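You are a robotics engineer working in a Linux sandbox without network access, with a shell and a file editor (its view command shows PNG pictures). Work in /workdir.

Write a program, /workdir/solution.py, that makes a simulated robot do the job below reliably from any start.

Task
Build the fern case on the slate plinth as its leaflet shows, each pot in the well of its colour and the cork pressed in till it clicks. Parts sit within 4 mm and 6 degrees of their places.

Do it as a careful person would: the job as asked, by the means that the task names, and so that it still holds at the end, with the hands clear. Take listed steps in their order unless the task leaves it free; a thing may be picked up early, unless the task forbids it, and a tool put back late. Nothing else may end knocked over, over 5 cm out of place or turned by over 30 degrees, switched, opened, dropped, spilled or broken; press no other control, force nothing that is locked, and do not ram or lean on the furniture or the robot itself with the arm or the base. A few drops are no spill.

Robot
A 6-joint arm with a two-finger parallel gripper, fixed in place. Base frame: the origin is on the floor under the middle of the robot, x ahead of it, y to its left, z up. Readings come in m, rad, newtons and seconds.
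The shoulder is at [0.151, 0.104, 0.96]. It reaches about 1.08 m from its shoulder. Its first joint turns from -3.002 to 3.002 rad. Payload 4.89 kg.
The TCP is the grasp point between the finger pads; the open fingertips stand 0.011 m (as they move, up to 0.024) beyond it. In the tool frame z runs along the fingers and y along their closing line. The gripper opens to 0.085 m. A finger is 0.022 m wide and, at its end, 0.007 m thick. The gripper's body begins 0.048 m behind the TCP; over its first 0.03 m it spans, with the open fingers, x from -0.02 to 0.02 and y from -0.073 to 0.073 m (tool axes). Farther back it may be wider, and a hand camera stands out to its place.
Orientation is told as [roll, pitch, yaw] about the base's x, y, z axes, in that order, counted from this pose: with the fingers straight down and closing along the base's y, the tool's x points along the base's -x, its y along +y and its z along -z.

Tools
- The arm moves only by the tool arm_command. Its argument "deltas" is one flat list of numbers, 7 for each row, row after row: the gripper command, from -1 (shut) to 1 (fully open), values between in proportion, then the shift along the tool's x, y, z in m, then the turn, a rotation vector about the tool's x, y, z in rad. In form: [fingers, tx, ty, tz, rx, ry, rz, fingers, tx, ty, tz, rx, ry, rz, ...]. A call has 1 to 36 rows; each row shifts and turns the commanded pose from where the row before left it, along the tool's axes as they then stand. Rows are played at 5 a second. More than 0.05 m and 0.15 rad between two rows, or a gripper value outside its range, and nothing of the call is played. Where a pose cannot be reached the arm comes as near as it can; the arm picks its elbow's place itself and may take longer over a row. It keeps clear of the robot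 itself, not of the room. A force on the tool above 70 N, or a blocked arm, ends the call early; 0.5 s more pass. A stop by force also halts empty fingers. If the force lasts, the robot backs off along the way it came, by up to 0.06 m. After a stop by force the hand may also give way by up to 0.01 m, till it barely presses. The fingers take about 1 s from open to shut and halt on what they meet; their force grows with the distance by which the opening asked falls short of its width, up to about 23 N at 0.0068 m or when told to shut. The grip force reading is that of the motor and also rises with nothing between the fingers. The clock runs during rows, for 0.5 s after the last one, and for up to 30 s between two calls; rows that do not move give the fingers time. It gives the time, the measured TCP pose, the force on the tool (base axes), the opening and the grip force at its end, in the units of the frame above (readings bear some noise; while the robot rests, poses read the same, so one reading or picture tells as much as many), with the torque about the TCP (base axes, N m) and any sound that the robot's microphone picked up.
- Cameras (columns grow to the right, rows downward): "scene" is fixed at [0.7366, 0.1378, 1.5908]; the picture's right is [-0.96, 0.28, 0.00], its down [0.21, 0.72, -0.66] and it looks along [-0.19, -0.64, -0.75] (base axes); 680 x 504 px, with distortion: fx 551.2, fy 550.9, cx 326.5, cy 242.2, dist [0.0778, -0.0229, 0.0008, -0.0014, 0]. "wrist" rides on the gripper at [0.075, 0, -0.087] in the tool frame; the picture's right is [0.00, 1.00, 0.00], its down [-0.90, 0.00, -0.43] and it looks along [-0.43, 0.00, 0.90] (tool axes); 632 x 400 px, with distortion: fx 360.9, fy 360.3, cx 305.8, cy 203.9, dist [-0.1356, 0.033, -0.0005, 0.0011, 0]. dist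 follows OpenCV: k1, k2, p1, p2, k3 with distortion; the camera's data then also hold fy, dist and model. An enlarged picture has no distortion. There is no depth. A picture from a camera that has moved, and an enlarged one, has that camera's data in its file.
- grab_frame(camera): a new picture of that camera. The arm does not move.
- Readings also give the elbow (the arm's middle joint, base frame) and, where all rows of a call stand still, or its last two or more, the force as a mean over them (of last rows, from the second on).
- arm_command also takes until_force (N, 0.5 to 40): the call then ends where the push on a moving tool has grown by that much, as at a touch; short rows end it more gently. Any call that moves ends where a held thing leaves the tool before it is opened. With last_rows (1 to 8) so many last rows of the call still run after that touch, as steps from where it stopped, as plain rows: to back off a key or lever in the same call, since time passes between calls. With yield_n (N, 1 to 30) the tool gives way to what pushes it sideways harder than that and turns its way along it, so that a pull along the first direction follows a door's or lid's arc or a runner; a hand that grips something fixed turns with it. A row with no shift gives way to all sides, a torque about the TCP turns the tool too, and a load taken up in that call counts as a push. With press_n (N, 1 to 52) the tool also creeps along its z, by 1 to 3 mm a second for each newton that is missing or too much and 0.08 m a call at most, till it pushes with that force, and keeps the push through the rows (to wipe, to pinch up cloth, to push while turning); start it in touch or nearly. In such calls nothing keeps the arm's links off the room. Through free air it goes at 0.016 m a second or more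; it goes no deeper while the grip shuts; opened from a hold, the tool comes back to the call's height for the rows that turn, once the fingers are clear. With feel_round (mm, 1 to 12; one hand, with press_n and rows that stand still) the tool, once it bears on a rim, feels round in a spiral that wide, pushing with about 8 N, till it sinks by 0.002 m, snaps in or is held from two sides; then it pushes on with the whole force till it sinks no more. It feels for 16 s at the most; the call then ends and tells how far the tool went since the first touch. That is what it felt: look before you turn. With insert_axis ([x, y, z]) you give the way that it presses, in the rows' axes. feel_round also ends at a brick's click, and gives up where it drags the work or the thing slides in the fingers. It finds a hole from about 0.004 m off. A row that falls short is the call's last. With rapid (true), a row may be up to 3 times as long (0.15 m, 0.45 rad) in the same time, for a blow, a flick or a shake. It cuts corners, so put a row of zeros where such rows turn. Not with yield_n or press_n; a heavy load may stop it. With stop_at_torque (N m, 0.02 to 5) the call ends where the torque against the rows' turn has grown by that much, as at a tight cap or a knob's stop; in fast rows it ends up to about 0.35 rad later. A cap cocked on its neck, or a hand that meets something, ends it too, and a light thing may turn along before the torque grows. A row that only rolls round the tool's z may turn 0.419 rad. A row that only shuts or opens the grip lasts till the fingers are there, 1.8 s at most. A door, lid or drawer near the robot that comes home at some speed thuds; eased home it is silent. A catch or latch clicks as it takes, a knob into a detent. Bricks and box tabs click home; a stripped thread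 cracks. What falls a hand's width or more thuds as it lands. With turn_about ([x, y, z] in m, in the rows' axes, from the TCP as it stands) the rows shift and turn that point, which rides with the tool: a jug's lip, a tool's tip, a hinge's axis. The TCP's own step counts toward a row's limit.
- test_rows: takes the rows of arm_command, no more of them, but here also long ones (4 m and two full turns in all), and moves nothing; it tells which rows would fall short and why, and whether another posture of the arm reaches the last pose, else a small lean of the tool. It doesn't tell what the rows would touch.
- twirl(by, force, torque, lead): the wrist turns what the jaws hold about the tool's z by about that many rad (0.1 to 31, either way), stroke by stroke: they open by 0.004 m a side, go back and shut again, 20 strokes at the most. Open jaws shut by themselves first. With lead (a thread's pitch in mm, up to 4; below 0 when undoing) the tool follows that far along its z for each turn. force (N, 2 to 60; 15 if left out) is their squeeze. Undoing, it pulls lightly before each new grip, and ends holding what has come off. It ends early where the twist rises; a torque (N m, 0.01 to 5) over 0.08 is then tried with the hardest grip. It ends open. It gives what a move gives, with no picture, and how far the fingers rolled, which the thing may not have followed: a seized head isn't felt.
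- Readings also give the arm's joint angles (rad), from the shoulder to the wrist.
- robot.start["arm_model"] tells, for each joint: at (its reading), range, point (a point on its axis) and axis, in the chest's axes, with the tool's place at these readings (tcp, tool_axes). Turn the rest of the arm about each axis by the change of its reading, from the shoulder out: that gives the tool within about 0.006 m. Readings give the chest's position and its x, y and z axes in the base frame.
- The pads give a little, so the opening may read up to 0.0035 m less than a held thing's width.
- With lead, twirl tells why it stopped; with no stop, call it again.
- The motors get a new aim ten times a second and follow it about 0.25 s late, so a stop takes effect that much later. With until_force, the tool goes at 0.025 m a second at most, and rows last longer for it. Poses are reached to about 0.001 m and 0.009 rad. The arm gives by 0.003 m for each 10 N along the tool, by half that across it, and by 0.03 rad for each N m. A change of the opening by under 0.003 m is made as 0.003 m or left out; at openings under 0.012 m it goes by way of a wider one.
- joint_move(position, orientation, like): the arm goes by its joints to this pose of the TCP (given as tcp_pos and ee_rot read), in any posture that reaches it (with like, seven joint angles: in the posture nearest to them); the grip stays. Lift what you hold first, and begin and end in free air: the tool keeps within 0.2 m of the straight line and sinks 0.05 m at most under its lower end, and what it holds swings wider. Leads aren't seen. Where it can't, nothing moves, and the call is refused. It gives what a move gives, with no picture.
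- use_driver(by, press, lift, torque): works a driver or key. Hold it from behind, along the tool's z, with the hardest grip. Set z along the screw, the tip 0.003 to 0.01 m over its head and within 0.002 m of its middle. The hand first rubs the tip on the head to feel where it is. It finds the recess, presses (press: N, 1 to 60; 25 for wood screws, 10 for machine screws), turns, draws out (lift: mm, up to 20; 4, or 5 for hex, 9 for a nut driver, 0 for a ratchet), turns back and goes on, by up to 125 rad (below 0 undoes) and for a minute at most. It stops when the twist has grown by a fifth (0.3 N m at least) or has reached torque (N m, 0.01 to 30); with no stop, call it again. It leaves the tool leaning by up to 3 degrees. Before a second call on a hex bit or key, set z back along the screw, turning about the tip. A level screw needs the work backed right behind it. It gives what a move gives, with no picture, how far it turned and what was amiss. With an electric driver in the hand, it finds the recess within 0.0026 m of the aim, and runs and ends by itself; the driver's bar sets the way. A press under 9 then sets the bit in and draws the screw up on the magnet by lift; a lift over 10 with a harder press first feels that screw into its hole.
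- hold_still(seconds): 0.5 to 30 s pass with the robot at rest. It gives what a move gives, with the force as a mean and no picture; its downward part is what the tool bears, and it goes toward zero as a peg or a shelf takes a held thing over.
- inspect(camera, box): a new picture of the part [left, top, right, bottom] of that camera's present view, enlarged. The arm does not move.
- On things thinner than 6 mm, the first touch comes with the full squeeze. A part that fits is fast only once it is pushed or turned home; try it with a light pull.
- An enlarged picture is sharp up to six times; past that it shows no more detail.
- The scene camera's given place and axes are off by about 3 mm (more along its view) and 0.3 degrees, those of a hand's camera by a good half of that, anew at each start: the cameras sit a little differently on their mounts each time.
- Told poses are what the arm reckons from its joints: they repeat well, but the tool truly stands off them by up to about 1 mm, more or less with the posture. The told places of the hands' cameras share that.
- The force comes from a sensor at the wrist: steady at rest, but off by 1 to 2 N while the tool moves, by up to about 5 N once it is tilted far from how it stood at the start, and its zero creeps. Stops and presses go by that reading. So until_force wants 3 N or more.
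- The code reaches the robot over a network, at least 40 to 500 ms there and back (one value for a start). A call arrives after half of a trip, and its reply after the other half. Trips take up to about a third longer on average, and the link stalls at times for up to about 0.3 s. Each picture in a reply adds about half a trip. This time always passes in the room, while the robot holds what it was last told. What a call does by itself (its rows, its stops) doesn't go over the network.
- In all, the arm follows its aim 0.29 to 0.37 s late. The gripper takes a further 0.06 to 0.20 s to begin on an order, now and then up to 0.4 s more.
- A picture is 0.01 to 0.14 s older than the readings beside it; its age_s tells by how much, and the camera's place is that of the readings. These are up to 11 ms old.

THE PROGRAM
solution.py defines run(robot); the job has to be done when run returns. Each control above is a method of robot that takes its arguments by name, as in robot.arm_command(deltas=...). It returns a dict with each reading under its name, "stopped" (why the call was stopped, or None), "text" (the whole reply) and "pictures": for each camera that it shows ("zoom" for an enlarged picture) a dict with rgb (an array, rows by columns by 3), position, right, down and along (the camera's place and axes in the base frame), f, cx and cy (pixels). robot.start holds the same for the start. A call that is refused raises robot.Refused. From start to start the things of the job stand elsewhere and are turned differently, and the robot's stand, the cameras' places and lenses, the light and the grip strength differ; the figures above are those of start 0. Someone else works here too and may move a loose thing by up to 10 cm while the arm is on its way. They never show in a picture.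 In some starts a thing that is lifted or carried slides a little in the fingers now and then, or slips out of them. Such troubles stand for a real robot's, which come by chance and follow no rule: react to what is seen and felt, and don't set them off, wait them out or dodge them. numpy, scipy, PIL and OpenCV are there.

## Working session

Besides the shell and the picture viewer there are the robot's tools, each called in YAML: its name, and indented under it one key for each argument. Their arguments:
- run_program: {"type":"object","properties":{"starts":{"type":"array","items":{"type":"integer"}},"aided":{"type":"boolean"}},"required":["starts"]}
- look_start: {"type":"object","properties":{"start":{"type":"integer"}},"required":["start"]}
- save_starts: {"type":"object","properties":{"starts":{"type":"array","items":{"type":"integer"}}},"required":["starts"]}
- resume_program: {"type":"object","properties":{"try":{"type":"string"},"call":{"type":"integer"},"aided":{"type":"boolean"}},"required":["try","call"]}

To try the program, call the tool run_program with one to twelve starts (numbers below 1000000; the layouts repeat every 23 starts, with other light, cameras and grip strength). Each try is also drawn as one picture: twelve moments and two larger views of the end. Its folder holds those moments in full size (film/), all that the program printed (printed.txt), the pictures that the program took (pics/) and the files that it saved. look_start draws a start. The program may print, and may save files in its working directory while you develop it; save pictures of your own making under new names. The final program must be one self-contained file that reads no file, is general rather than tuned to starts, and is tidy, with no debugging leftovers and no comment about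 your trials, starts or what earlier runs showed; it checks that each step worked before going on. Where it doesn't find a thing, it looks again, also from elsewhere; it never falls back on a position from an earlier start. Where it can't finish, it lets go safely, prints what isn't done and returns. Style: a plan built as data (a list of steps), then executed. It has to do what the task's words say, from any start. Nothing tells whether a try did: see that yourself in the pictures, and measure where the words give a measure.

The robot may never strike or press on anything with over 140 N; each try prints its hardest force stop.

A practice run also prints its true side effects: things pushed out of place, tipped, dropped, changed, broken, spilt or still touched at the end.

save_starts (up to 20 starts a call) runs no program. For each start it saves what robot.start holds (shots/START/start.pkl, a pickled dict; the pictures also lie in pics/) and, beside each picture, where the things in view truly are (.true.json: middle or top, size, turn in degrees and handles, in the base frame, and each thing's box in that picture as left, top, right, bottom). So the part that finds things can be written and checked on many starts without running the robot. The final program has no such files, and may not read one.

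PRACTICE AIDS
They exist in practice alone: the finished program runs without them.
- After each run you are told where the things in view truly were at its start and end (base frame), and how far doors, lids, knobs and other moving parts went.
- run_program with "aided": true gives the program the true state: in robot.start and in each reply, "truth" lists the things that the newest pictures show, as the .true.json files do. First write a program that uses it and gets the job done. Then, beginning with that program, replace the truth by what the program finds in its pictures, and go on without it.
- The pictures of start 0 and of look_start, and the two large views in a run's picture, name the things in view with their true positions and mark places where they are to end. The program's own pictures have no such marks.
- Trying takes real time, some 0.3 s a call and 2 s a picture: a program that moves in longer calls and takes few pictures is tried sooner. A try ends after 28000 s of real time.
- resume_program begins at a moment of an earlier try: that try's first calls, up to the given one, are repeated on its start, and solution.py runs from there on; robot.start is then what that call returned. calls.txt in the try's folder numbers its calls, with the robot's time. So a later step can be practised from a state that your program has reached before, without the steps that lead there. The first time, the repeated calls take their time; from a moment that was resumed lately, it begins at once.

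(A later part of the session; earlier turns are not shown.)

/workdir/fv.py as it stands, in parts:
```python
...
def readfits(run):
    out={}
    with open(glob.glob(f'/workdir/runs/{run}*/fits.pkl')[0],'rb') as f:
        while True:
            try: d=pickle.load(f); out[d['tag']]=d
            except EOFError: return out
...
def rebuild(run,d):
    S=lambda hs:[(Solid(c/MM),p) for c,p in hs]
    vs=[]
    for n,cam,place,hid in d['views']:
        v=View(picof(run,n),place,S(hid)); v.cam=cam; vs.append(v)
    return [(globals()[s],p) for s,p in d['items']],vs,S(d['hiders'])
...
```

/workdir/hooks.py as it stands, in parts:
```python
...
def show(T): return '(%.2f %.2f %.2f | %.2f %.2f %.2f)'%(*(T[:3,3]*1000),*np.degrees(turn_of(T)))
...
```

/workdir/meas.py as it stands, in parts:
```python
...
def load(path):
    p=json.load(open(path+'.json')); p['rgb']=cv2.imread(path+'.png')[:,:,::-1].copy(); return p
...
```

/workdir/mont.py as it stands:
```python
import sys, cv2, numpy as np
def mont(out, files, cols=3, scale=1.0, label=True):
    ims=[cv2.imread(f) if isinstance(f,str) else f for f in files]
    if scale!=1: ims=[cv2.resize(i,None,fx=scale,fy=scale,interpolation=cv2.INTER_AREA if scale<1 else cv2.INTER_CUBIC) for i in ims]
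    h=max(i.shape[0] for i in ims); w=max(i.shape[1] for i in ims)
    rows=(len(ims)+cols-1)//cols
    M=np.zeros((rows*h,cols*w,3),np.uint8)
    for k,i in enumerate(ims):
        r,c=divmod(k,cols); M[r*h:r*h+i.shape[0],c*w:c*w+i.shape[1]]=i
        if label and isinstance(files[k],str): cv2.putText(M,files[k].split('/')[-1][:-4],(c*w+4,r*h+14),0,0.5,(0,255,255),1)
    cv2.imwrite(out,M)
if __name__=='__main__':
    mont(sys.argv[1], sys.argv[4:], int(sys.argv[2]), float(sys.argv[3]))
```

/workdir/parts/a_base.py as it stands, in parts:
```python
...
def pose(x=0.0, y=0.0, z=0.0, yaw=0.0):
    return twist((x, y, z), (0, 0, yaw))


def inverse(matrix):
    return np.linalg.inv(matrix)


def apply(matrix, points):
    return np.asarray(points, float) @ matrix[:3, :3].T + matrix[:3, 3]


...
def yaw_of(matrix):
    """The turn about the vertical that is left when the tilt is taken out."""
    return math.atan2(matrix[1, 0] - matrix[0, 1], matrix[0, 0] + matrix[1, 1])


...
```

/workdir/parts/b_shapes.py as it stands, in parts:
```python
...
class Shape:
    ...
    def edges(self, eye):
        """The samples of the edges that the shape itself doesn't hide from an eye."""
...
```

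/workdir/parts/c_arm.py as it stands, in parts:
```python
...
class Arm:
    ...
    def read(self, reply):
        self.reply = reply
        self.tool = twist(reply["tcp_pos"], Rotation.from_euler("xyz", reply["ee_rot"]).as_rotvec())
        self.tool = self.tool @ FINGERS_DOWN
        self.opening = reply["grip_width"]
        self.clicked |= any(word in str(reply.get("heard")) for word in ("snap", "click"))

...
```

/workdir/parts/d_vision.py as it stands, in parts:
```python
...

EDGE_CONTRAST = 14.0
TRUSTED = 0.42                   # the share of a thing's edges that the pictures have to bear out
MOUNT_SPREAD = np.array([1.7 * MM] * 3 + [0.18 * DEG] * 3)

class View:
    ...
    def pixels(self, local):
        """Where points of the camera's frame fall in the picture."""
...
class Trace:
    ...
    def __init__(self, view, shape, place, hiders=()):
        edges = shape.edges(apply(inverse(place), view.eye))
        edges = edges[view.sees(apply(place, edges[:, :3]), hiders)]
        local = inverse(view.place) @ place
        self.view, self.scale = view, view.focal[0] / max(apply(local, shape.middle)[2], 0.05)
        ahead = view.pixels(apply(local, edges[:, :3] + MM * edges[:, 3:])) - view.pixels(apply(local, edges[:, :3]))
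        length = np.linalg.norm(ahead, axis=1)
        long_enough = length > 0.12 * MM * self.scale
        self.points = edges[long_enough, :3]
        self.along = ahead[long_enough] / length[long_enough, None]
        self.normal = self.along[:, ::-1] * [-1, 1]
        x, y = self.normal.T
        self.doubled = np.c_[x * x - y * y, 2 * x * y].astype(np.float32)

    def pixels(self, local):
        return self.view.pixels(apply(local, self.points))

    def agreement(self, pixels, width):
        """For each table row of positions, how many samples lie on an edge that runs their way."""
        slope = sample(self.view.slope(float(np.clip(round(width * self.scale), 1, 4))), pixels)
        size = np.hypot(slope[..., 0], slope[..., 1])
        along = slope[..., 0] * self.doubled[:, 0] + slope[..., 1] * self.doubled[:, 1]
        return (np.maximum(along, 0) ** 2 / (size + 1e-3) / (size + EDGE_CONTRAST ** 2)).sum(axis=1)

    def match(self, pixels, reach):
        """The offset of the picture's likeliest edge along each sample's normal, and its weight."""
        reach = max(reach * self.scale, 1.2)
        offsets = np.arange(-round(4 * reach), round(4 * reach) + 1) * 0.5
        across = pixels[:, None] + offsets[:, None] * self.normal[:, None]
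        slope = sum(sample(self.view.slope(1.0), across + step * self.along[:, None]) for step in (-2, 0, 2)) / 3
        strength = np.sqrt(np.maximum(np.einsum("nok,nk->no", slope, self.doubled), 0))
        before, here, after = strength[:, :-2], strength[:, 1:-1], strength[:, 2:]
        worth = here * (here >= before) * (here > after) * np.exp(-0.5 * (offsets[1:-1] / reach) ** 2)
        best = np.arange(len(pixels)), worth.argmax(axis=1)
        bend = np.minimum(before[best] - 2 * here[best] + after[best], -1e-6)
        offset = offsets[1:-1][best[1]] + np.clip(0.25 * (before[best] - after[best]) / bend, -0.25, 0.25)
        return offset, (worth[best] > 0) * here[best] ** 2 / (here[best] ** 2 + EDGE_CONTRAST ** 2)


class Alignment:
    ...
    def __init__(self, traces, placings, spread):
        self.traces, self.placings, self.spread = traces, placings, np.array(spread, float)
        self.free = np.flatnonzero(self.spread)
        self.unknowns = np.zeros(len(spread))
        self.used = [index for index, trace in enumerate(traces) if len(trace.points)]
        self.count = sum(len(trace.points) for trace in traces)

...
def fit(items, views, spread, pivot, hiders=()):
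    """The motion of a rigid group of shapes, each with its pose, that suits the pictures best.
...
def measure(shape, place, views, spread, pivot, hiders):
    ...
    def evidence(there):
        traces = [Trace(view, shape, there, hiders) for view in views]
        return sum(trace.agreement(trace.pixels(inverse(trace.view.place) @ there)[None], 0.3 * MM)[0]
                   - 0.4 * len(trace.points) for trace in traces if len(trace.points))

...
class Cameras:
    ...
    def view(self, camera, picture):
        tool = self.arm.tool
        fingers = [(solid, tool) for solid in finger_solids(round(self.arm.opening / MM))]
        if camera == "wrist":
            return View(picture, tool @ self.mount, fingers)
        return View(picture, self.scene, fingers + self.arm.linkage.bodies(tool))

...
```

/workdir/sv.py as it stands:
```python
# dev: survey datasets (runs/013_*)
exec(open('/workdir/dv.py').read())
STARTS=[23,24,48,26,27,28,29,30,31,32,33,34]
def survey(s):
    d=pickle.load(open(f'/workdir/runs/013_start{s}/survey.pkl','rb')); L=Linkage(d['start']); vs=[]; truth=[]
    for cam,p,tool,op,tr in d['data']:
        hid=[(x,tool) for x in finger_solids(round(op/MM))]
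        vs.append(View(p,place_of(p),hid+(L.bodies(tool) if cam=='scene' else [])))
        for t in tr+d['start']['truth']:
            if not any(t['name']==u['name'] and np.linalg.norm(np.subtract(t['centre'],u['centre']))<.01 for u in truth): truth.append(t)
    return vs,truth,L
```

View /workdir/tmp/f.png

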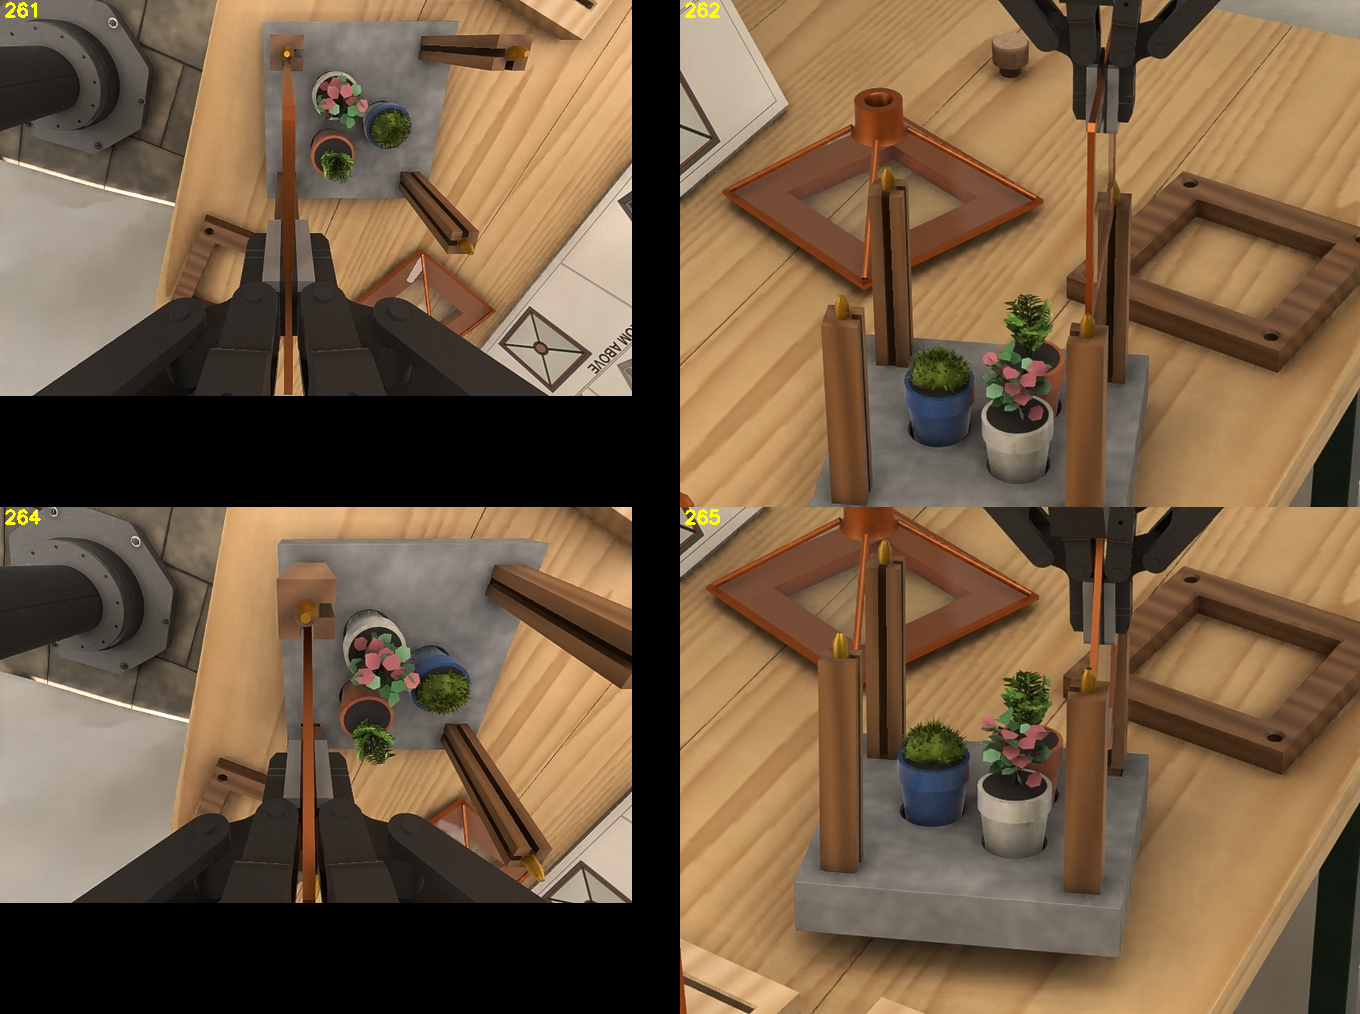

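```bash
cd /workdir/runs; grep -l -i "slipped\|left the tool\|leaves the tool" */printed.txt */log.txt 2>/dev/null; for f in $(grep -l -i "slipped" */printed.txt); do echo == $f; grep -i -B2 -A3 "slipped" $f | cut -c1-200 | head -20; done; ls | tr '\n' ' '
```

```text
011_start1/printed.txt
011_start4/printed.txt
011_start1/log.txt
011_start4/log.txt
002_start0 003_start0 004_start0 005_start0 006_start0 007_start0 007_start1 007_start10 007_start11 007_start2 007_start3 007_start4 007_start5 007_start6 007_start7 007_start8 007_start9 008_start0 009_start0 010_start0 011_start1 011_start2 011_start3 011_start4 012_start10 012_start11 012_start25 012_start5 012_start6 012_start7 012_start8 012_start9 013_start23 013_start24 013_start26 013_start27 013_start28 013_start29 013_start30 013_start31 013_start32 013_start33 013_start34 013_start48 014_start46 014_start47 014_start49 014_start50 014_start51 014_start52 014_start53 014_start54 014_start55 014_start56 014_start57 014_start71 015_start69 015_start70 015_start72 015_start73 015_start74 015_start75 015_start76 015_start94 
```

```bash
cd /workdir/runs; for r in 011_start1 011_start4; do echo == $r; cat $r/printed.txt | cut -c1-200 | head; grep -n -i -B14 -A3 "slipped" $r/log.txt | cut -c1-230 | grep -v "fit[0-9]" | head -40; done; cd ..; python3 - <<'E'
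import cv2,glob
from mont import mont
ims=[]
for r in ('011_start1','011_start4'):
    f=sorted(glob.glob(f'runs/{r}/film/*.png'))
    ims+= [cv2.imread(x) for x in f[-1:]]
mont('tmp/f.png',ims,2)
E
```

```text
== 011_start1
[1, 1, 1, 4, 4, 1, 1, 1]
ok fern pot
ok nerve plant pot
ok moss pot
ok front left post
ok front right post
ok back right post
ok back left post
ok back pane
ok left pane
== 011_start4
[1, 1, 1, 4, 4, 1, 1, 1]
ok fern pot
ok nerve plant pot
ok moss pot
ok front left post
ok front right post
ok back right post
ok back left post
ok back pane
ok left pane
```

View /workdir/tmp/f.png

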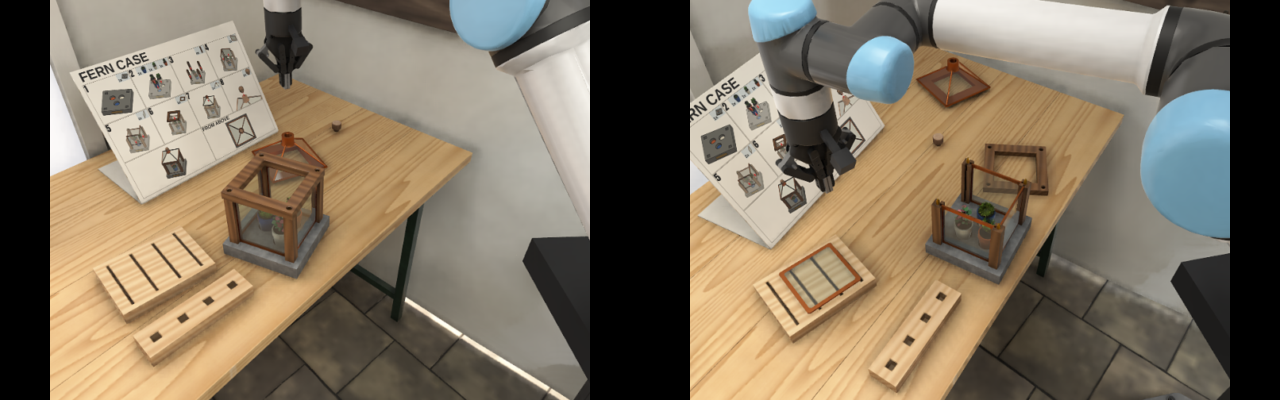

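```bash
cd /workdir/runs; for r in 011_start1 011_start4; do echo == $r; tail -5 $r/printed.txt | cut -c1-300; tail -22 $r/log.txt | cut -c1-260 | grep -v "fit[0-9]"; tail -4 $r/calls.txt | cut -c1-200; done; grep -h -i "lost\|left the\|no longer" */log.txt | cut -c1-260 | head
```

```text
== 011_start1
ok left pane
ok front pane
ok right pane
ok oak frame
roof the arm was stopped in row 5: the held thing left the tool; the commanded pose is now the measured one
 c246 arm n5  t356 p[0.6645, -0.2368, 0.984] r[-0.014, -0.014, -0.475] F[0.0, 0.0, -0.3] T[-0.03, 0.0, 0.0] w0.0352  
> measure_seated  
  = measure_seated (-0.19 -0.11 -0.45 | 0.05 0.08 -0.00) 0.7 mm 0.1 deg
> carry_out roof
> choose roof
  = choose az 0 lean 0 off 0 cost 0.0
> pick 
 c249 arm n1  t358 p[0.6645, -0.2368, 0.9838] r[-0.014, -0.014, -0.475] F[0.0, -0.1, -0.1] T[-0.01, 0.01, -0.01] w0.0464  
 c250 arm n13  t362 p[0.6142, -0.5664, 0.8986] r[-0.003, 0.0, -1.189] F[0.4, 0.2, 0.4] T[-0.05, 0.06, 0.0] w0.0460  
 c252 arm n5  t364 p[0.6144, -0.5663, 0.8499] r[0.0, 0.007, -1.18] F[-0.3, -0.1, 0.1] T[-0.01, -0.04, -0.01] w0.0460  
> lower 
 c253 arm n5 {'until_force': 6.0} t365 p[0.6146, -0.5662, 0.8293] r[0.0, 0.007, -1.18] F[-0.3, -0.2, -0.1] T[0.02, -0.04, 0.0] w0.0460  
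  = lower 0.1
 c254 arm n1  t367 p[0.6146, -0.5662, 0.8295] r[0.0, 0.007, -1.18] F[-0.5, -0.5, 0.2] T[0.0, 0.06, -0.01] w0.0319  
 c255 arm n3  t368 p[0.6145, -0.5661, 0.8592] r[0.0, 0.007, -1.18] F[0.0, 0.3, -1.8] T[-0.06, 0.0, -0.01] w0.0319  
> insert roof 
 c256 arm n16  t369 p[0.6145, -0.5667, 0.9677] r[0.001, 0.002, -1.18] F[-0.1, 0.2, -0.1] T[-0.06, 0.0, -0.03] w0.0000 stopped in row 5: the held thing left the tool; the commanded pose is now the measured one {'stopped in row 5': 'the held thing left the tool;
SETBACK the arm was stopped in row 5: the held thing left the tool; the commanded pose is now the measured one
253 365.4 s arm_command
254 366.7 s arm_command
255 368.0 s arm_command
256 369.4 s arm_command
== 011_start4
ok back left post
ok back pane
ok left pane
ok front pane
right pane the arm was stopped in row 4: the held thing left the tool; the commanded pose is now the measured one
 c231 arm n5  t380 p[0.4564, -0.4302, 0.9444] r[-0.007, 0.004, -0.707] F[-0.3, 0.7, 0.5] T[-0.09, -0.04, 0.0] w0.0147  
> measure_seated  
  = measure_seated (-0.12 -0.10 0.76 | 0.16 0.13 -0.23) 0.8 mm 0.3 deg
> carry_out right pane
> choose right pane
  = choose az 0 lean 0 off 0 cost 0.2
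> pick 
 c234 arm n1  t382 p[0.4564, -0.4303, 0.9444] r[-0.007, 0.004, -0.707] F[-0.2, 0.5, 0.2] T[-0.06, -0.03, 0.0] w0.0147  
 c235 arm n12  t385 p[0.7613, -0.3708, 0.9215] r[-0.002, -0.003, -1.079] F[0.5, 0.7, 0.8] T[-0.11, 0.09, 0.02] w0.0147  
 c237 arm n4  t387 p[0.7621, -0.3727, 0.8877] r[-0.002, -0.003, -1.079] F[0.0, 0.1, 0.7] T[-0.01, 0.01, 0.01] w0.0147  
> lower 
 c238 arm n8 {'until_force': 6.0} t390 p[0.7617, -0.3725, 0.8496] r[-0.002, -0.005, -1.079] F[0.0, 1.2, 0.6] T[-0.17, 0.0, 0.01] w0.0147  
  = lower -1.2
 c239 arm n1  t391 p[0.762, -0.3723, 0.8498] r[0.005, 0.002, -1.077] F[-0.4, 1.6, 0.7] T[-0.19, -0.15, 0.04] w0.0032  
 c240 arm n3  t393 p[0.7619, -0.3722, 0.8797] r[0.005, 0.002, -1.079] F[-0.1, 1.1, -0.8] T[-0.17, 0.01, 0.01] w0.0032  
> insert right pane 
 c241 arm n18  t394 p[0.7619, -0.3721, 0.9914] r[0.005, 0.002, -1.079] F[0.2, 0.4, -0.3] T[-0.07, 0.03, -0.01] w0.0000 stopped in row 4: the held thing left the tool; the commanded pose is now the measured one {'stopped in row 4': 'the held thing left the tool
SETBACK the arm was stopped in row 4: the held thing left the tool; the commanded pose is now the measured one
238 389.7 s arm_command
239 391.1 s arm_command
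240 392.6 s arm_command
241 394.1 s arm_command
 c256 arm n16  t369 p[0.6145, -0.5667, 0.9677] r[0.001, 0.002, -1.18] F[-0.1, 0.2, -0.1] T[-0.06, 0.0, -0.03] w0.0000 stopped in row 5: the held thing left the tool; the commanded pose is now the measured one {'stopped in row 5': 'the held thing left the tool;
SETBACK the arm was stopped in row 5: the held thing left the tool; the commanded pose is now the measured one
 c241 arm n18  t394 p[0.7619, -0.3721, 0.9914] r[0.005, 0.002, -1.079] F[0.2, 0.4, -0.3] T[-0.07, 0.03, -0.01] w0.0000 stopped in row 4: the held thing left the tool; the commanded pose is now the measured one {'stopped in row 4': 'the held thing left the tool
SETBACK the arm was stopped in row 4: the held thing left the tool; the commanded pose is now the measured one
```

```bash
cd /workdir; cp -r parts tmp/parts_ctx4; ls shots | tr '\n' ' '; python3 - <<'E'
import json,glob
f=glob.glob('shots/1/**/*scene*.true.json',recursive=True); print(f)
d=json.load(open(f[0])); 
for t in (d if isinstance(d,list) else d.get('things',d)): print(t)
E
cat tmp/ev.py; cat mont.py
```

```text
0 1 10 11 2 3 4 5 6 7 8 9 ['shots/1/pics/000_scene.true.json']
{'name': 'slate plinth', 'centre': [0.639, -0.291, 0.755], 'size': [0.16, 0.16, 0.031], 'yaw': 63.0, 'tilt': 0, 'foot_top_z': [0.74, 0.771], 'box': [224, 247, 352, 352]}
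{'name': 'fern pot', 'centre': [0.772, -0.365, 0.778], 'size': [0.037, 0.037, 0.076], 'yaw': 139.0, 'tilt': 0, 'foot_top_z': [0.74, 0.816], 'box': [196, 236, 220, 280]}
{'name': 'nerve plant pot', 'centre': [0.357, -0.51, 0.778], 'size': [0.037, 0.037, 0.076], 'yaw': -74.0, 'tilt': 0, 'foot_top_z': [0.74, 0.816], 'box': [426, 179, 447, 221]}
{'name': 'moss pot', 'centre': [0.329, -0.604, 0.769], 'size': [0.037, 0.037, 0.058], 'yaw': -177.0, 'tilt': 0, 'foot_top_z': [0.74, 0.798], 'box': [432, 162, 451, 190]}
{'name': 'corner post', 'centre': [0.834, -0.059, 0.819], 'size': [0.018, 0.018, 0.14], 'yaw': -49.0, 'tilt': 0, 'foot_top_z': [0.748, 0.889], 'box': [102, 359, 144, 433]}
{'name': 'corner post', 'centre': [0.796, -0.092, 0.819], 'size': [0.018, 0.018, 0.14], 'yaw': -139.0, 'tilt': 0, 'foot_top_z': [0.748, 0.889], 'box': [141, 336, 178, 408]}
{'name': 'corner post', 'centre': [0.758, -0.125, 0.819], 'size': [0.018, 0.018, 0.14], 'yaw': -139.0, 'tilt': 0, 'foot_top_z': [0.748, 0.889], 'box': [177, 315, 210, 386]}
{'name': 'corner post', 'centre': [0.721, -0.158, 0.819], 'size': [0.018, 0.018, 0.14], 'yaw': 131.0, 'tilt': 0, 'foot_top_z': [0.748, 0.889], 'box': [210, 296, 239, 366]}
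{'name': 'clear pane', 'centre': [0.92, -0.171, 0.803], 'size': [0.11, 0.003, 0.11], 'yaw': -53.0, 'tilt': 0, 'foot_top_z': [0.748, 0.858], 'box': [52, 290, 107, 384]}
{'name': 'clear pane', 'centre': [0.885, -0.198, 0.803], 'size': [0.11, 0.003, 0.11], 'yaw': -53.0, 'tilt': 0, 'foot_top_z': [0.748, 0.858], 'box': [85, 276, 137, 367]}
{'name': 'clear pane', 'centre': [0.85, -0.225, 0.803], 'size': [0.11, 0.003, 0.11], 'yaw': -53.0, 'tilt': 0, 'foot_top_z': [0.748, 0.858], 'box': [115, 263, 166, 350]}
{'name': 'clear pane', 'centre': [0.815, -0.252, 0.803], 'size': [0.11, 0.003, 0.11], 'yaw': -53.0, 'tilt': 0, 'foot_top_z': [0.748, 0.858], 'box': [143, 250, 188, 322]}
{'name': 'oak frame', 'centre': [0.441, -0.423, 0.748], 'size': [0.142, 0.142, 0.016], 'yaw': 128.0, 'tilt': 0, 'foot_top_z': [0.74, 0.756], 'box': [342, 208, 454, 285]}
{'name': 'glazed roof', 'centre': [0.615, -0.567, 0.78], 'size': [0.144, 0.144, 0.08], 'yaw': -68.0, 'tilt': 0, 'foot_top_z': [0.74, 0.82], 'box': [253, 165, 349, 230]}
{'name': 'vent cork', 'centre': [0.481, -0.707, 0.753], 'size': [0.026, 0.026, 0.026], 'yaw': -71.0, 'tilt': 0, 'foot_top_z': [0.74, 0.765], 'box': [355, 152, 367, 166]}
exec(open('/workdir/sv.py').read())
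import re
TR={s%23:survey(s)[1] for s in STARTS}
NM={'pane':'clear pane','roof':'glazed roof','cork':'vent cork'}
SH={'POST':'post','PANE':'pane','POT':'pot','CORK':'cork','ROOF':'roof','FRAME':'frame'}
stat={}
for d in sorted(glob.glob(f'/workdir/runs/{sys.argv[1]}_*')):
    s=int(d.split('start')[1]); tr=TR[s%23]; L=open(d+'/log.txt').read(); o=[]
    for m in re.finditer(r'stock ([a-z ]+) (\S+) (\S+) (\S+) yaw (\S+)',L):
        n=NM.get(m[1],m[1]); p=np.array([float(m[2]),float(m[3])]); t=min((t for t in tr if t['name']==n),key=lambda t:np.linalg.norm(p-t['centre'][:2]))
        per={'corner post':360,'clear pane':180,'oak frame':90,'glazed roof':90}.get(n)
        o.append('%s%.0f%s'%(n.split()[-1][:3],np.linalg.norm(p-t['centre'][:2])*1e3,'/%.0f'%wrap(float(m[5])-t['yaw'],per) if per else ''))
    print(s,*o); print('    ',re.search(r'note (.*?\])',L)[1],re.search(r'= calibrate plinth (.*)',L)[1])
    for m in re.finditer(r'cand\d+ (\S+) col (\S+) sup (\S+) n (\d+) at (\S+) (\S+)',L):
        if m[1] not in SH: continue
        p=np.array([float(m[5]),float(m[6])]); dd=min(np.linalg.norm(p-t['centre'][:2]) for t in tr if t['name'].endswith(SH[m[1]]))
        stat.setdefault((m[1],dd<.004),[]).append((float(m[2]),float(m[3]),int(m[4]),s,round(dd*1e3)))
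for (k,ok),v in sorted(stat.items()):
    v.sort(key=lambda x:x[1] if ok else -x[1]); print(k,ok,len(v),v[:5],'col',min(x[0] for x in v),max(x[0] for x in v))
import sys, cv2, numpy as np
def mont(out, files, cols=3, scale=1.0, label=True):
    ims=[cv2.imread(f) if isinstance(f,str) else f for f in files]
    if scale!=1: ims=[cv2.resize(i,None,fx=scale,fy=scale,interpolation=cv2.INTER_AREA if scale<1 else cv2.INTER_CUBIC) for i in ims]
    h=max(i.shape[0] for i in ims); w=max(i.shape[1] for i in ims)
    rows=(len(ims)+cols-1)//cols
    M=np.zeros((rows*h,cols*w,3),np.uint8)
    for k,i in enumerate(ims):
        r,c=divmod(k,cols); M[r*h:r*h+i.shape[0],c*w:c*w+i.shape[1]]=i
        if label and isinstance(files[k],str): cv2.putText(M,files[k].split('/')[-1][:-4],(c*w+4,r*h+14),0,0.5,(0,255,255),1)
    cv2.imwrite(out,M)
if __name__=='__main__':
    mont(sys.argv[1], sys.argv[4:], int(sys.argv[2]), float(sys.argv[3]))
```

```bash
cd /workdir; python3 - <<'E'
import re
p='parts/d_vision.py'; s=open(p).read()
s=s.replace('''        ahead = view.pixels(apply(local, edges[:, :3] + MM * edges[:, 3:])) - view.pixels(apply(local, edges[:, :3]))
''','''        pixels = view.pixels(apply(local, edges[:, :3]))
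        ahead = view.pixels(apply(local, edges[:, :3] + MM * edges[:, 3:])) - pixels
''')
s=s.replace('''        self.doubled = np.c_[x * x - y * y, 2 * x * y].astype(np.float32)
''','''        self.doubled = np.c_[x * x - y * y, 2 * x * y].astype(np.float32)
        apart = pixels[long_enough, None] - pixels[long_enough]
        across, along = (np.abs(np.einsum("ijk,jk->ij", apart, way)) for way in (self.normal, self.along))
        self.weights = 1 / ((across < 1.5) & (along < CROWD) & (self.doubled @ self.doubled.T > 0.9)).sum(axis=0)
''')
s=s.replace('''        return (np.maximum(along, 0) ** 2 / (size + 1e-3) / (size + EDGE_CONTRAST ** 2)).sum(axis=1)
''','''        return np.maximum(along, 0) ** 2 / (size + 1e-3) / (size + EDGE_CONTRAST ** 2) @ self.weights
''')
s=s.replace('''        return offset, (worth[best] > 0) * here[best] ** 2 / (here[best] ** 2 + EDGE_CONTRAST ** 2)''',
'''        return offset, self.weights * (worth[best] > 0) * here[best] ** 2 / (here[best] ** 2 + EDGE_CONTRAST ** 2)''')
s=s.replace("self.count = sum(len(trace.points) for trace in traces)","self.count = sum(trace.weights.sum() for trace in traces)")
s=s.replace("- 0.4 * len(trace.points) for","- 0.4 * trace.weights.sum() for")
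s=s.replace("EDGE_CONTRAST = 14.0\n","EDGE_CONTRAST = 14.0\nCROWD = 12                       # samples on one line count as one within so many pixels\n")
open(p,'w').write(s)
E
cat > tmp/w1.py <<'E'
exec(open('/workdir/fv.py').read().split("if __name__")[0])
import re
def truth(s):
    d=json.load(open(f'/workdir/shots/{s%23}/pics/000_scene.true.json')); return d if isinstance(d,list) else d['things']
NM={'PANE':'pane','POST.blank':'post','POT':'pot','CORK':'cork','ROOF':'roof','FRAME':'frame'}
res={}
for s in (69,70,94,72,73,74,75,76):
    run=f'015_start{s}'; F=readfits(run); L=open(f'runs/{run}/log.txt').read(); tr=truth(s)
    for m in re.finditer(r'fit(\d+) measure_waiting (PANE|POT|CORK|ROOF|FRAME) ',L):
        d=F[int(m[1])]; items,vs,hid=rebuild(run,d); sh,pl=items[0]
        c=[t for t in tr if t['name'].endswith(NM[m[2]])]
        t=min(c,key=lambda t:np.linalg.norm(pl[:2,3]-t['centre'][:2]))
        if np.linalg.norm(pl[:2,3]-t['centre'][:2])>0.01: continue
        row=[]
        for CROWD in (0.01,6,12,24):
            f=fit(items,vs,d['spread'],d['pivot'],hid); P=f.motion@pl
            e=pose(yaw=-yaw_of(P))[:2,:2]@(P[:2,3]-t['centre'][:2])*1e3
            row.append((*e,f.support,f.count))
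        res.setdefault(m[2],[]).append(row)
        if m[2]=='PANE' and np.abs(np.array(row)[:,:2]).max()>1.5: print(s,m[1],np.round(row,2).tolist())
for k,v in res.items():
    v=np.array(v); print(k,len(v)); 
    for j in range(4): print('  rms',np.sqrt((v[:,j,:2]**2).mean(0)).round(2),'max',np.abs(v[:,j,:2]).max(0).round(1),'sup',v[:,j,2].min().round(2),v[:,j,2].mean().round(2),'n',v[:,j,3].min().round(),v[:,j,3].mean().round())
E
time python3 tmp/w1.py
```

```text
69 414 [[0.05, 6.37, 0.54, 147.0], [1.8, 6.44, 0.56, 60.29], [1.81, 6.45, 0.62, 40.65], [1.78, 6.42, 0.53, 22.57]]
69 415 [[2.91, 7.38, 0.68, 104.0], [2.92, 7.38, 0.78, 50.78], [2.91, 7.39, 0.77, 34.62], [2.91, 7.38, 0.7, 17.15]]
72 281 [[-0.1, 1.51, 0.88, 115.0], [-0.08, 1.52, 0.91, 43.51], [-0.08, 1.53, 0.91, 32.85], [-0.08, 1.53, 0.89, 15.07]]
72 303 [[-0.3, 1.52, 0.88, 130.0], [-0.27, 1.54, 0.91, 46.56], [-0.27, 1.54, 0.9, 31.02], [-0.27, 1.54, 0.89, 15.07]]
74 245 [[0.71, 1.81, 0.89, 123.0], [0.73, 1.73, 0.9, 45.16], [0.73, 1.69, 0.9, 30.98], [0.73, 1.71, 0.9, 14.96]]
74 267 [[0.01, 1.64, 0.88, 115.0], [0.05, 1.71, 0.92, 42.82], [0.05, 1.74, 0.92, 32.88], [0.05, 1.73, 0.91, 15.14]]
74 295 [[0.47, 2.12, 0.9, 101.0], [0.49, 2.25, 0.89, 46.23], [0.49, 2.27, 0.89, 31.98], [0.49, 2.26, 0.89, 15.4]]
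76 221 [[-0.6, 1.7, 0.89, 127.0], [-0.59, 1.77, 0.91, 47.0], [-0.59, 1.78, 0.91, 30.91], [-0.59, 1.78, 0.89, 15.17]]
POT 24
  rms [1.17 0.91] max [2.  1.4] sup 0.56 0.76 n 64.0 90.0
  rms [1.17 0.92] max [2.  1.4] sup 0.54 0.76 n 48.0 71.0
  rms [1.17 0.91] max [2.  1.4] sup 0.5 0.75 n 24.0 28.0
  rms [1.17 0.91] max [2.  1.4] sup 0.55 0.76 n 17.0 25.0
PANE 34
  rms [0.87 1.96] max [2.9 7.4] sup 0.54 0.86 n 97.0 120.0
  rms [0.9  1.98] max [2.9 7.4] sup 0.56 0.89 n 43.0 47.0
  rms [0.9  1.98] max [2.9 7.4] sup 0.62 0.88 n 29.0 32.0
  rms [0.9  1.98] max [2.9 7.4] sup 0.53 0.85 n 15.0 16.0
FRAME 8
  rms [1.05 0.86] max [1.8 1.3] sup 0.61 0.69 n 203.0 207.0
  rms [1.05 0.85] max [1.8 1.3] sup 0.63 0.71 n 186.0 190.0
  rms [1.04 0.85] max [1.8 1.3] sup 0.63 0.72 n 158.0 160.0
  rms [1.02 0.85] max [1.7 1.3] sup 0.74 0.79 n 97.0 98.0
ROOF 8
  rms [1.08 0.56] max [1.8 1.1] sup 0.68 0.76 n 172.0 198.0
  rms [1.1  0.57] max [1.8 1.1] sup 0.7 0.77 n 143.0 149.0
  rms [1.06 0.56] max [1.8 1.1] sup 0.72 0.8 n 90.0 96.0
  rms [1.08 0.58] max [1.8 1.1] sup 0.72 0.8 n 61.0 62.0
CORK 8
  rms [1.26 0.84] max [1.9 1.7] sup 0.67 0.79 n 89.0 91.0
  rms [1.27 0.84] max [1.9 1.7] sup 0.7 0.8 n 75.0 79.0
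  rms [1.26 0.84] max [1.9 1.7] sup 0.71 0.8 n 65.0 73.0
  rms [1.27 0.84] max [1.9 1.7] sup 0.71 0.8 n 25.0 29.0
real	0m18.772s
user	0m32.752s
sys	0m0.568s
```

```bash
cd /workdir; cat runs/015_start69/printed.txt; grep -n "PANE\|carry_out\|= measure_held\|SETBACK\|= set_down\|= line_up\|stopped" runs/015_start69/log.txt | awk '/carry_out back pane/{f=1} f' | grep -v "cand\|still_there" | cut -c1-150 | awk '/carry_out front pane/{g=1} g' | head -70
```

```text
right pane: it doesn't go into its seat
roof: the fingers closed to 0.0 mm
The fern case is built.
500:> carry_out front pane
505:   fit256 measure_waiting PANE x1 v[217] (0.53 -0.99 0.00 | 0.00 0.00 0.32) sup 0.86 n 130
518:   fit261 measure_held PANE x1 v[223, 224] (-0.27 -1.26 -0.38 | -0.17 0.13 0.29) sup 0.81 n 208
519:   fit262 measure_held PANE x1 v[223, 224] (-0.27 -1.26 -0.39 | -0.17 0.13 0.30) sup 0.81 n 209
520:  = measure_held grip (-0.64 -0.91 0.13 | -0.17 0.13 0.22) goal (0.38 -0.42 136.29 | 0.03 -0.33 0.26)
528:   fit267 measure_held PANE x1 v[226, 227] (0.01 0.04 -0.16 | 0.49 0.04 0.04) sup 0.78 n 234
529:   fit268 measure_held PANE x1 v[226, 227] (-0.47 0.05 -1.83 | 0.52 1.85 0.01) sup 0.77 n 233
530:  = measure_held grip (-0.63 -0.86 -0.03 | 0.32 0.17 0.26) goal (-0.32 -1.33 114.60 | -0.30 0.07 -0.20)
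537:   fit273 measure_held PANE x1 v[229, 230] (-0.06 0.03 0.39 | -0.00 -0.16 -0.01) sup 0.77 n 233
538:   fit274 measure_held PANE x1 v[229, 230] (-0.06 0.03 0.42 | -0.00 -0.17 -0.01) sup 0.78 n 232
539:  = measure_held grip (-0.69 -0.84 0.36 | 0.31 0.01 0.25) goal (-0.09 -0.79 115.06 | 0.04 0.13 -0.09)
540:  = line_up [  0.44   0.38 115.18]
541: c231 arm n31 {'until_force': 6.0} t481 p[0.6981, -0.5174, 0.8738] r[-0.003, -0.003, -1.88] F[0.4, 0.9, 1.1] T[-0.11, 0.04, 0.0] w0.0032 stopped i
542:  = set_down above 0.5
549:   fit277 check_seated PANE x1 v[234, 235] (0.02 -1.19 0.59 | 0.13 -0.10 -0.07) sup 0.78 n 138
551:> carry_out right pane
556:   fit278 measure_waiting PANE x1 v[238] (0.71 -1.14 0.00 | 0.00 0.00 0.10) sup 0.87 n 108
569:   fit283 measure_held PANE x1 v[244, 245] (0.14 1.41 -3.09 | 0.36 0.03 0.02) sup 0.77 n 305
570:   fit284 measure_held PANE x1 v[244, 245] (0.14 1.40 -3.10 | 0.36 0.03 0.02) sup 0.77 n 305
571:  = measure_held grip (0.28 2.16 -3.30 | 0.07 0.14 0.14) goal (0.79 -0.87 133.33 | -0.22 -0.06 -0.14)
579:   fit289 measure_held PANE x1 v[247, 248] (0.15 0.04 0.09 | 0.05 0.07 0.03) sup 0.76 n 303
580:   fit290 measure_held PANE x1 v[247, 248] (0.15 0.04 0.09 | 0.05 0.07 0.04) sup 0.76 n 303
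581:  = measure_held grip (0.43 2.20 -3.21 | 0.12 0.21 0.17) goal (-0.45 -0.70 115.44 | -0.23 0.11 0.29)
588:   fit295 measure_held PANE x1 v[250, 251] (-0.10 0.10 0.16 | 0.02 -0.02 0.12) sup 0.77 n 300
589:   fit296 measure_held PANE x1 v[250, 251] (-0.10 0.10 0.16 | 0.02 -0.02 0.13) sup 0.77 n 300
590:  = measure_held grip (0.33 2.30 -3.05 | 0.14 0.19 0.29) goal (-0.47 -0.11 114.74 | 0.03 0.10 0.22)
591:  = line_up [6.0000e-02 3.0000e-01 1.1483e+02]
592: c252 arm n31 {'until_force': 6.0} t519 p[0.6587, -0.443, 0.9909] r[-0.003, -0.003, -0.304] F[0.0, 1.4, 0.9] T[-0.19, 0.02, 0.0] w0.0032 stopped i
599:   fit301 measure_held PANE x1 v[254, 255] (-0.12 0.06 0.19 | -0.00 -0.03 0.07) sup 0.75 n 299
600:   fit302 measure_held PANE x1 v[254, 255] (-0.12 0.07 0.19 | -0.00 -0.03 0.08) sup 0.75 n 299
601:  = measure_held grip (0.21 2.36 -2.86 | 0.13 0.16 0.36) goal (-0.24 -0.16 123.51 | 0.01 0.12 0.26)
609:   fit307 measure_held PANE x1 v[257, 258] (0.08 -0.04 -0.04 | -0.02 0.05 -0.06) sup 0.76 n 299
610:   fit308 measure_held PANE x1 v[257, 258] (0.08 -0.04 -0.04 | -0.02 0.05 -0.06) sup 0.76 n 299
611:  = measure_held grip (0.29 2.33 -2.90 | 0.11 0.21 0.30) goal (-0.13 -0.35 114.40 | 0.02 0.01 -0.28)
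618:   fit313 measure_held PANE x1 v[260, 261] (0.05 -0.07 -0.32 | -0.01 0.03 -0.08) sup 0.76 n 300
619:   fit314 measure_held PANE x1 v[260, 261] (0.05 -0.08 -0.33 | -0.01 0.04 -0.08) sup 0.76 n 300
620:  = measure_held grip (0.34 2.25 -3.22 | 0.11 0.24 0.23) goal (-0.38 -0.35 115.58 | -0.11 0.05 -0.08)
627:   fit319 measure_held PANE x1 v[263, 264] (0.09 -0.02 -0.09 | -0.02 0.02 -0.04) sup 0.76 n 303
628:   fit320 measure_held PANE x1 v[263, 264] (0.09 -0.02 -0.10 | -0.02 0.02 -0.04) sup 0.76 n 303
629:  = measure_held grip (0.43 2.23 -3.32 | 0.09 0.26 0.18) goal (-0.59 -0.46 115.40 | -0.08 0.04 0.06)
636:   fit325 measure_held PANE x1 v[266, 267] (-0.07 -0.01 0.09 | -0.00 -0.01 -0.01) sup 0.76 n 303
637:   fit326 measure_held PANE x1 v[266, 267] (-0.07 -0.01 0.09 | -0.00 -0.01 -0.01) sup 0.76 n 303
638:  = measure_held grip (0.36 2.22 -3.23 | 0.09 0.26 0.17) goal (-0.69 -0.43 115.05 | -0.22 0.01 -0.13)
645:   fit331 measure_held PANE x1 v[269, 270] (0.02 0.00 0.08 | 0.01 -0.01 0.00) sup 0.76 n 303
646:   fit332 measure_held PANE x1 v[269, 270] (0.02 0.00 0.08 | 0.01 -0.01 0.00) sup 0.76 n 303
647:  = measure_held grip (0.38 2.23 -3.14 | 0.10 0.25 0.18) goal (-0.31 0.17 115.10 | -0.02 0.08 -0.07)
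648:  = line_up [2.2000e-01 6.0000e-02 1.1518e+02]
649: c271 arm n31 {'until_force': 6.0} t547 p[0.6589, -0.4431, 0.991] r[-0.002, -0.005, -0.307] F[0.1, 0.4, 0.8] T[-0.06, 0.04, 0.01] w0.0032 stopped 
656:   fit337 measure_held PANE x1 v[273, 274] (-0.06 -0.00 -0.19 | -0.07 0.06 -0.04) sup 0.75 n 304
657:   fit338 measure_held PANE x1 v[273, 274] (-0.06 -0.00 -0.19 | -0.07 0.06 -0.04) sup 0.75 n 304
658:  = measure_held grip (0.32 2.22 -3.33 | 0.03 0.31 0.14) goal (-0.38 0.22 123.02 | 0.02 0.02 -0.10)
666:   fit343 measure_held PANE x1 v[276, 277] (0.05 -0.00 0.05 | 0.04 -0.01 0.03) sup 0.76 n 304
667:   fit344 measure_held PANE x1 v[276, 277] (0.05 -0.00 0.06 | 0.04 -0.01 0.03) sup 0.76 n 304
668:  = measure_held grip (0.37 2.22 -3.27 | 0.07 0.30 0.17) goal (-0.55 0.18 115.28 | -0.00 0.03 -0.07)
669:  = line_up [1.7000e-01 6.0000e-02 1.1531e+02]
670: c278 arm n31 {'until_force': 6.0} t556 p[0.6589, -0.443, 0.9909] r[-0.002, -0.007, -0.307] F[-0.3, 0.6, 0.0] T[-0.09, -0.04, 0.01] w0.0032 stoppe
677:   fit349 measure_held PANE x1 v[280, 281] (-0.14 0.07 0.08 | 0.01 0.07 0.08) sup 0.75 n 303
678:   fit350 measure_held PANE x1 v[280, 281] (-0.14 0.08 0.09 | 0.01 0.06 0.08) sup 0.75 n 303
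679:  = measure_held grip (0.23 2.29 -3.19 | 0.08 0.36 0.25) goal (-0.34 0.09 123.44 | 0.00 -0.05 0.01)
687:   fit355 measure_held PANE x1 v[283, 284] (0.13 0.01 0.11 | 0.05 0.03 0.06) sup 0.76 n 302
688:   fit356 measure_held PANE x1 v[283, 284] (0.13 0.01 0.11 | 0.05 0.02 0.07) sup 0.76 n 302
689:  = measure_held grip (0.37 2.30 -3.09 | 0.13 0.39 0.31) goal (0.47 -0.49 115.13 | -0.05 -0.08 0.08)
696:   fit361 measure_held PANE x1 v[286, 287] (0.05 -0.07 -0.11 | -0.03 0.06 -0.11) sup 0.77 n 303
697:   fit362 measure_held PANE x1 v[286, 287] (0.05 -0.07 -0.12 | -0.03 0.07 -0.12) sup 0.77 n 303
698:  = measure_held grip (0.41 2.24 -3.20 | 0.09 0.45 0.20) goal (0.37 -0.52 114.72 | -0.06 -0.15 -0.13)
705:   fit367 measure_held PANE x1 v[289, 290] (0.05 0.02 0.10 | 0.01 -0.01 0.04) sup 0.77 n 303
706:   fit368 measure_held PANE x1 v[289, 290] (0.05 0.02 0.10 | 0.01 -0.01 0.04) sup 0.77 n 303
707:  = measure_held grip (0.46 2.25 -3.11 | 0.10 0.44 0.24) goal (0.12 -0.25 114.74 | -0.12 -0.19 0.26)
714:   fit373 measure_held PANE x1 v[292, 293] (-0.14 0.07 0.00 | 0.00 -0.03 0.05) sup 0.76 n 302
715:   fit374 measure_held PANE x1 v[292, 293] (-0.14 0.07 0.00 | 0.00 -0.03 0.05) sup 0.76 n 302
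```

```bash
cd /workdir; cat > tmp/w2.py <<'E'
exec(open('/workdir/fv.py').read().split("if __name__")[0])
run='015_start69'; F=readfits(run)
for t in (283,295,331):
    d=F[t]; items,vs,hid=rebuild(run,d); sh,pl=items[0]; pl=d['motion']@pl; pv=d['motion']@d['pivot']
    for CROWD in (0.01,6,12,24):
        o=[]
        for dy,dz in ((0,0),(-3,3)):
            M=pv@pose(0,dy*MM,dz*MM)@inverse(pv)
            f=fit([(sh,M@pl)],vs,np.array([2*MM,0.3*MM,2*MM,0.005,0.04,0.005]),M@pv,hid)
            o.append((show(inverse(pv)@f.motion@M@pv),round(f.support,2),round(f.count)))
        print(t,CROWD,o)
E
python3 tmp/w2.py; python3 fv.py 015_start69 295
```

```text
283 0.01 [('(-0.0 0.0 0.0 | yaw 0.01 tilt 0.00)', np.float64(0.77), 305), ('(-0.4 -3.1 -2.4 | yaw 0.01 tilt 0.06)', np.float64(0.82), 282)]
283 6 [('(-0.0 -0.0 -0.1 | yaw 0.01 tilt 0.11)', np.float64(0.79), 177), ('(-0.4 -3.1 -2.4 | yaw 0.02 tilt 0.07)', np.float64(0.83), 174)]
283 12 [('(0.0 -0.0 -0.2 | yaw 0.01 tilt 0.14)', np.float64(0.78), 147), ('(-0.4 -3.1 -2.4 | yaw 0.02 tilt 0.07)', np.float64(0.82), 146)]
283 24 [('(-0.0 -0.0 -0.1 | yaw -0.00 tilt 0.12)', np.float64(0.71), 72), ('(-0.4 -3.0 -2.3 | yaw 0.02 tilt 0.06)', np.float64(0.77), 71)]
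295 0.01 [('(-0.0 0.0 0.0 | yaw 0.01 tilt 0.00)', np.float64(0.77), 299), ('(-0.5 -3.1 -2.4 | yaw 0.02 tilt 0.16)', np.float64(0.83), 295)]
295 6 [('(-0.0 -0.0 -0.1 | yaw -0.03 tilt 0.10)', np.float64(0.78), 178), ('(-0.5 -3.1 -2.4 | yaw 0.02 tilt 0.16)', np.float64(0.83), 174)]
295 12 [('(-0.0 -0.1 -0.1 | yaw -0.04 tilt 0.13)', np.float64(0.77), 146), ('(-0.5 -3.1 -2.4 | yaw 0.01 tilt 0.13)', np.float64(0.81), 142)]
295 24 [('(-0.0 -0.0 -0.1 | yaw -0.04 tilt 0.10)', np.float64(0.71), 70), ('(-0.5 -3.1 -2.4 | yaw 0.01 tilt 0.13)', np.float64(0.78), 68)]
331 0.01 [('(0.0 -0.0 0.0 | yaw 0.00 tilt 0.00)', np.float64(0.76), 303), ('(-0.5 -3.0 -2.3 | yaw 0.07 tilt 0.17)', np.float64(0.83), 297)]
331 6 [('(-0.0 -0.0 -0.1 | yaw -0.00 tilt 0.09)', np.float64(0.77), 175), ('(-0.5 -3.1 -2.4 | yaw 0.06 tilt 0.15)', np.float64(0.83), 173)]
331 12 [('(-0.0 -0.1 -0.1 | yaw -0.01 tilt 0.12)', np.float64(0.76), 145), ('(-0.5 -3.1 -2.4 | yaw 0.05 tilt 0.13)', np.float64(0.81), 142)]
331 24 [('(-0.0 -0.0 -0.1 | yaw -0.01 tilt 0.10)', np.float64(0.7), 70), ('(-0.5 -3.1 -2.4 | yaw 0.05 tilt 0.12)', np.float64(0.79), 68)]
```

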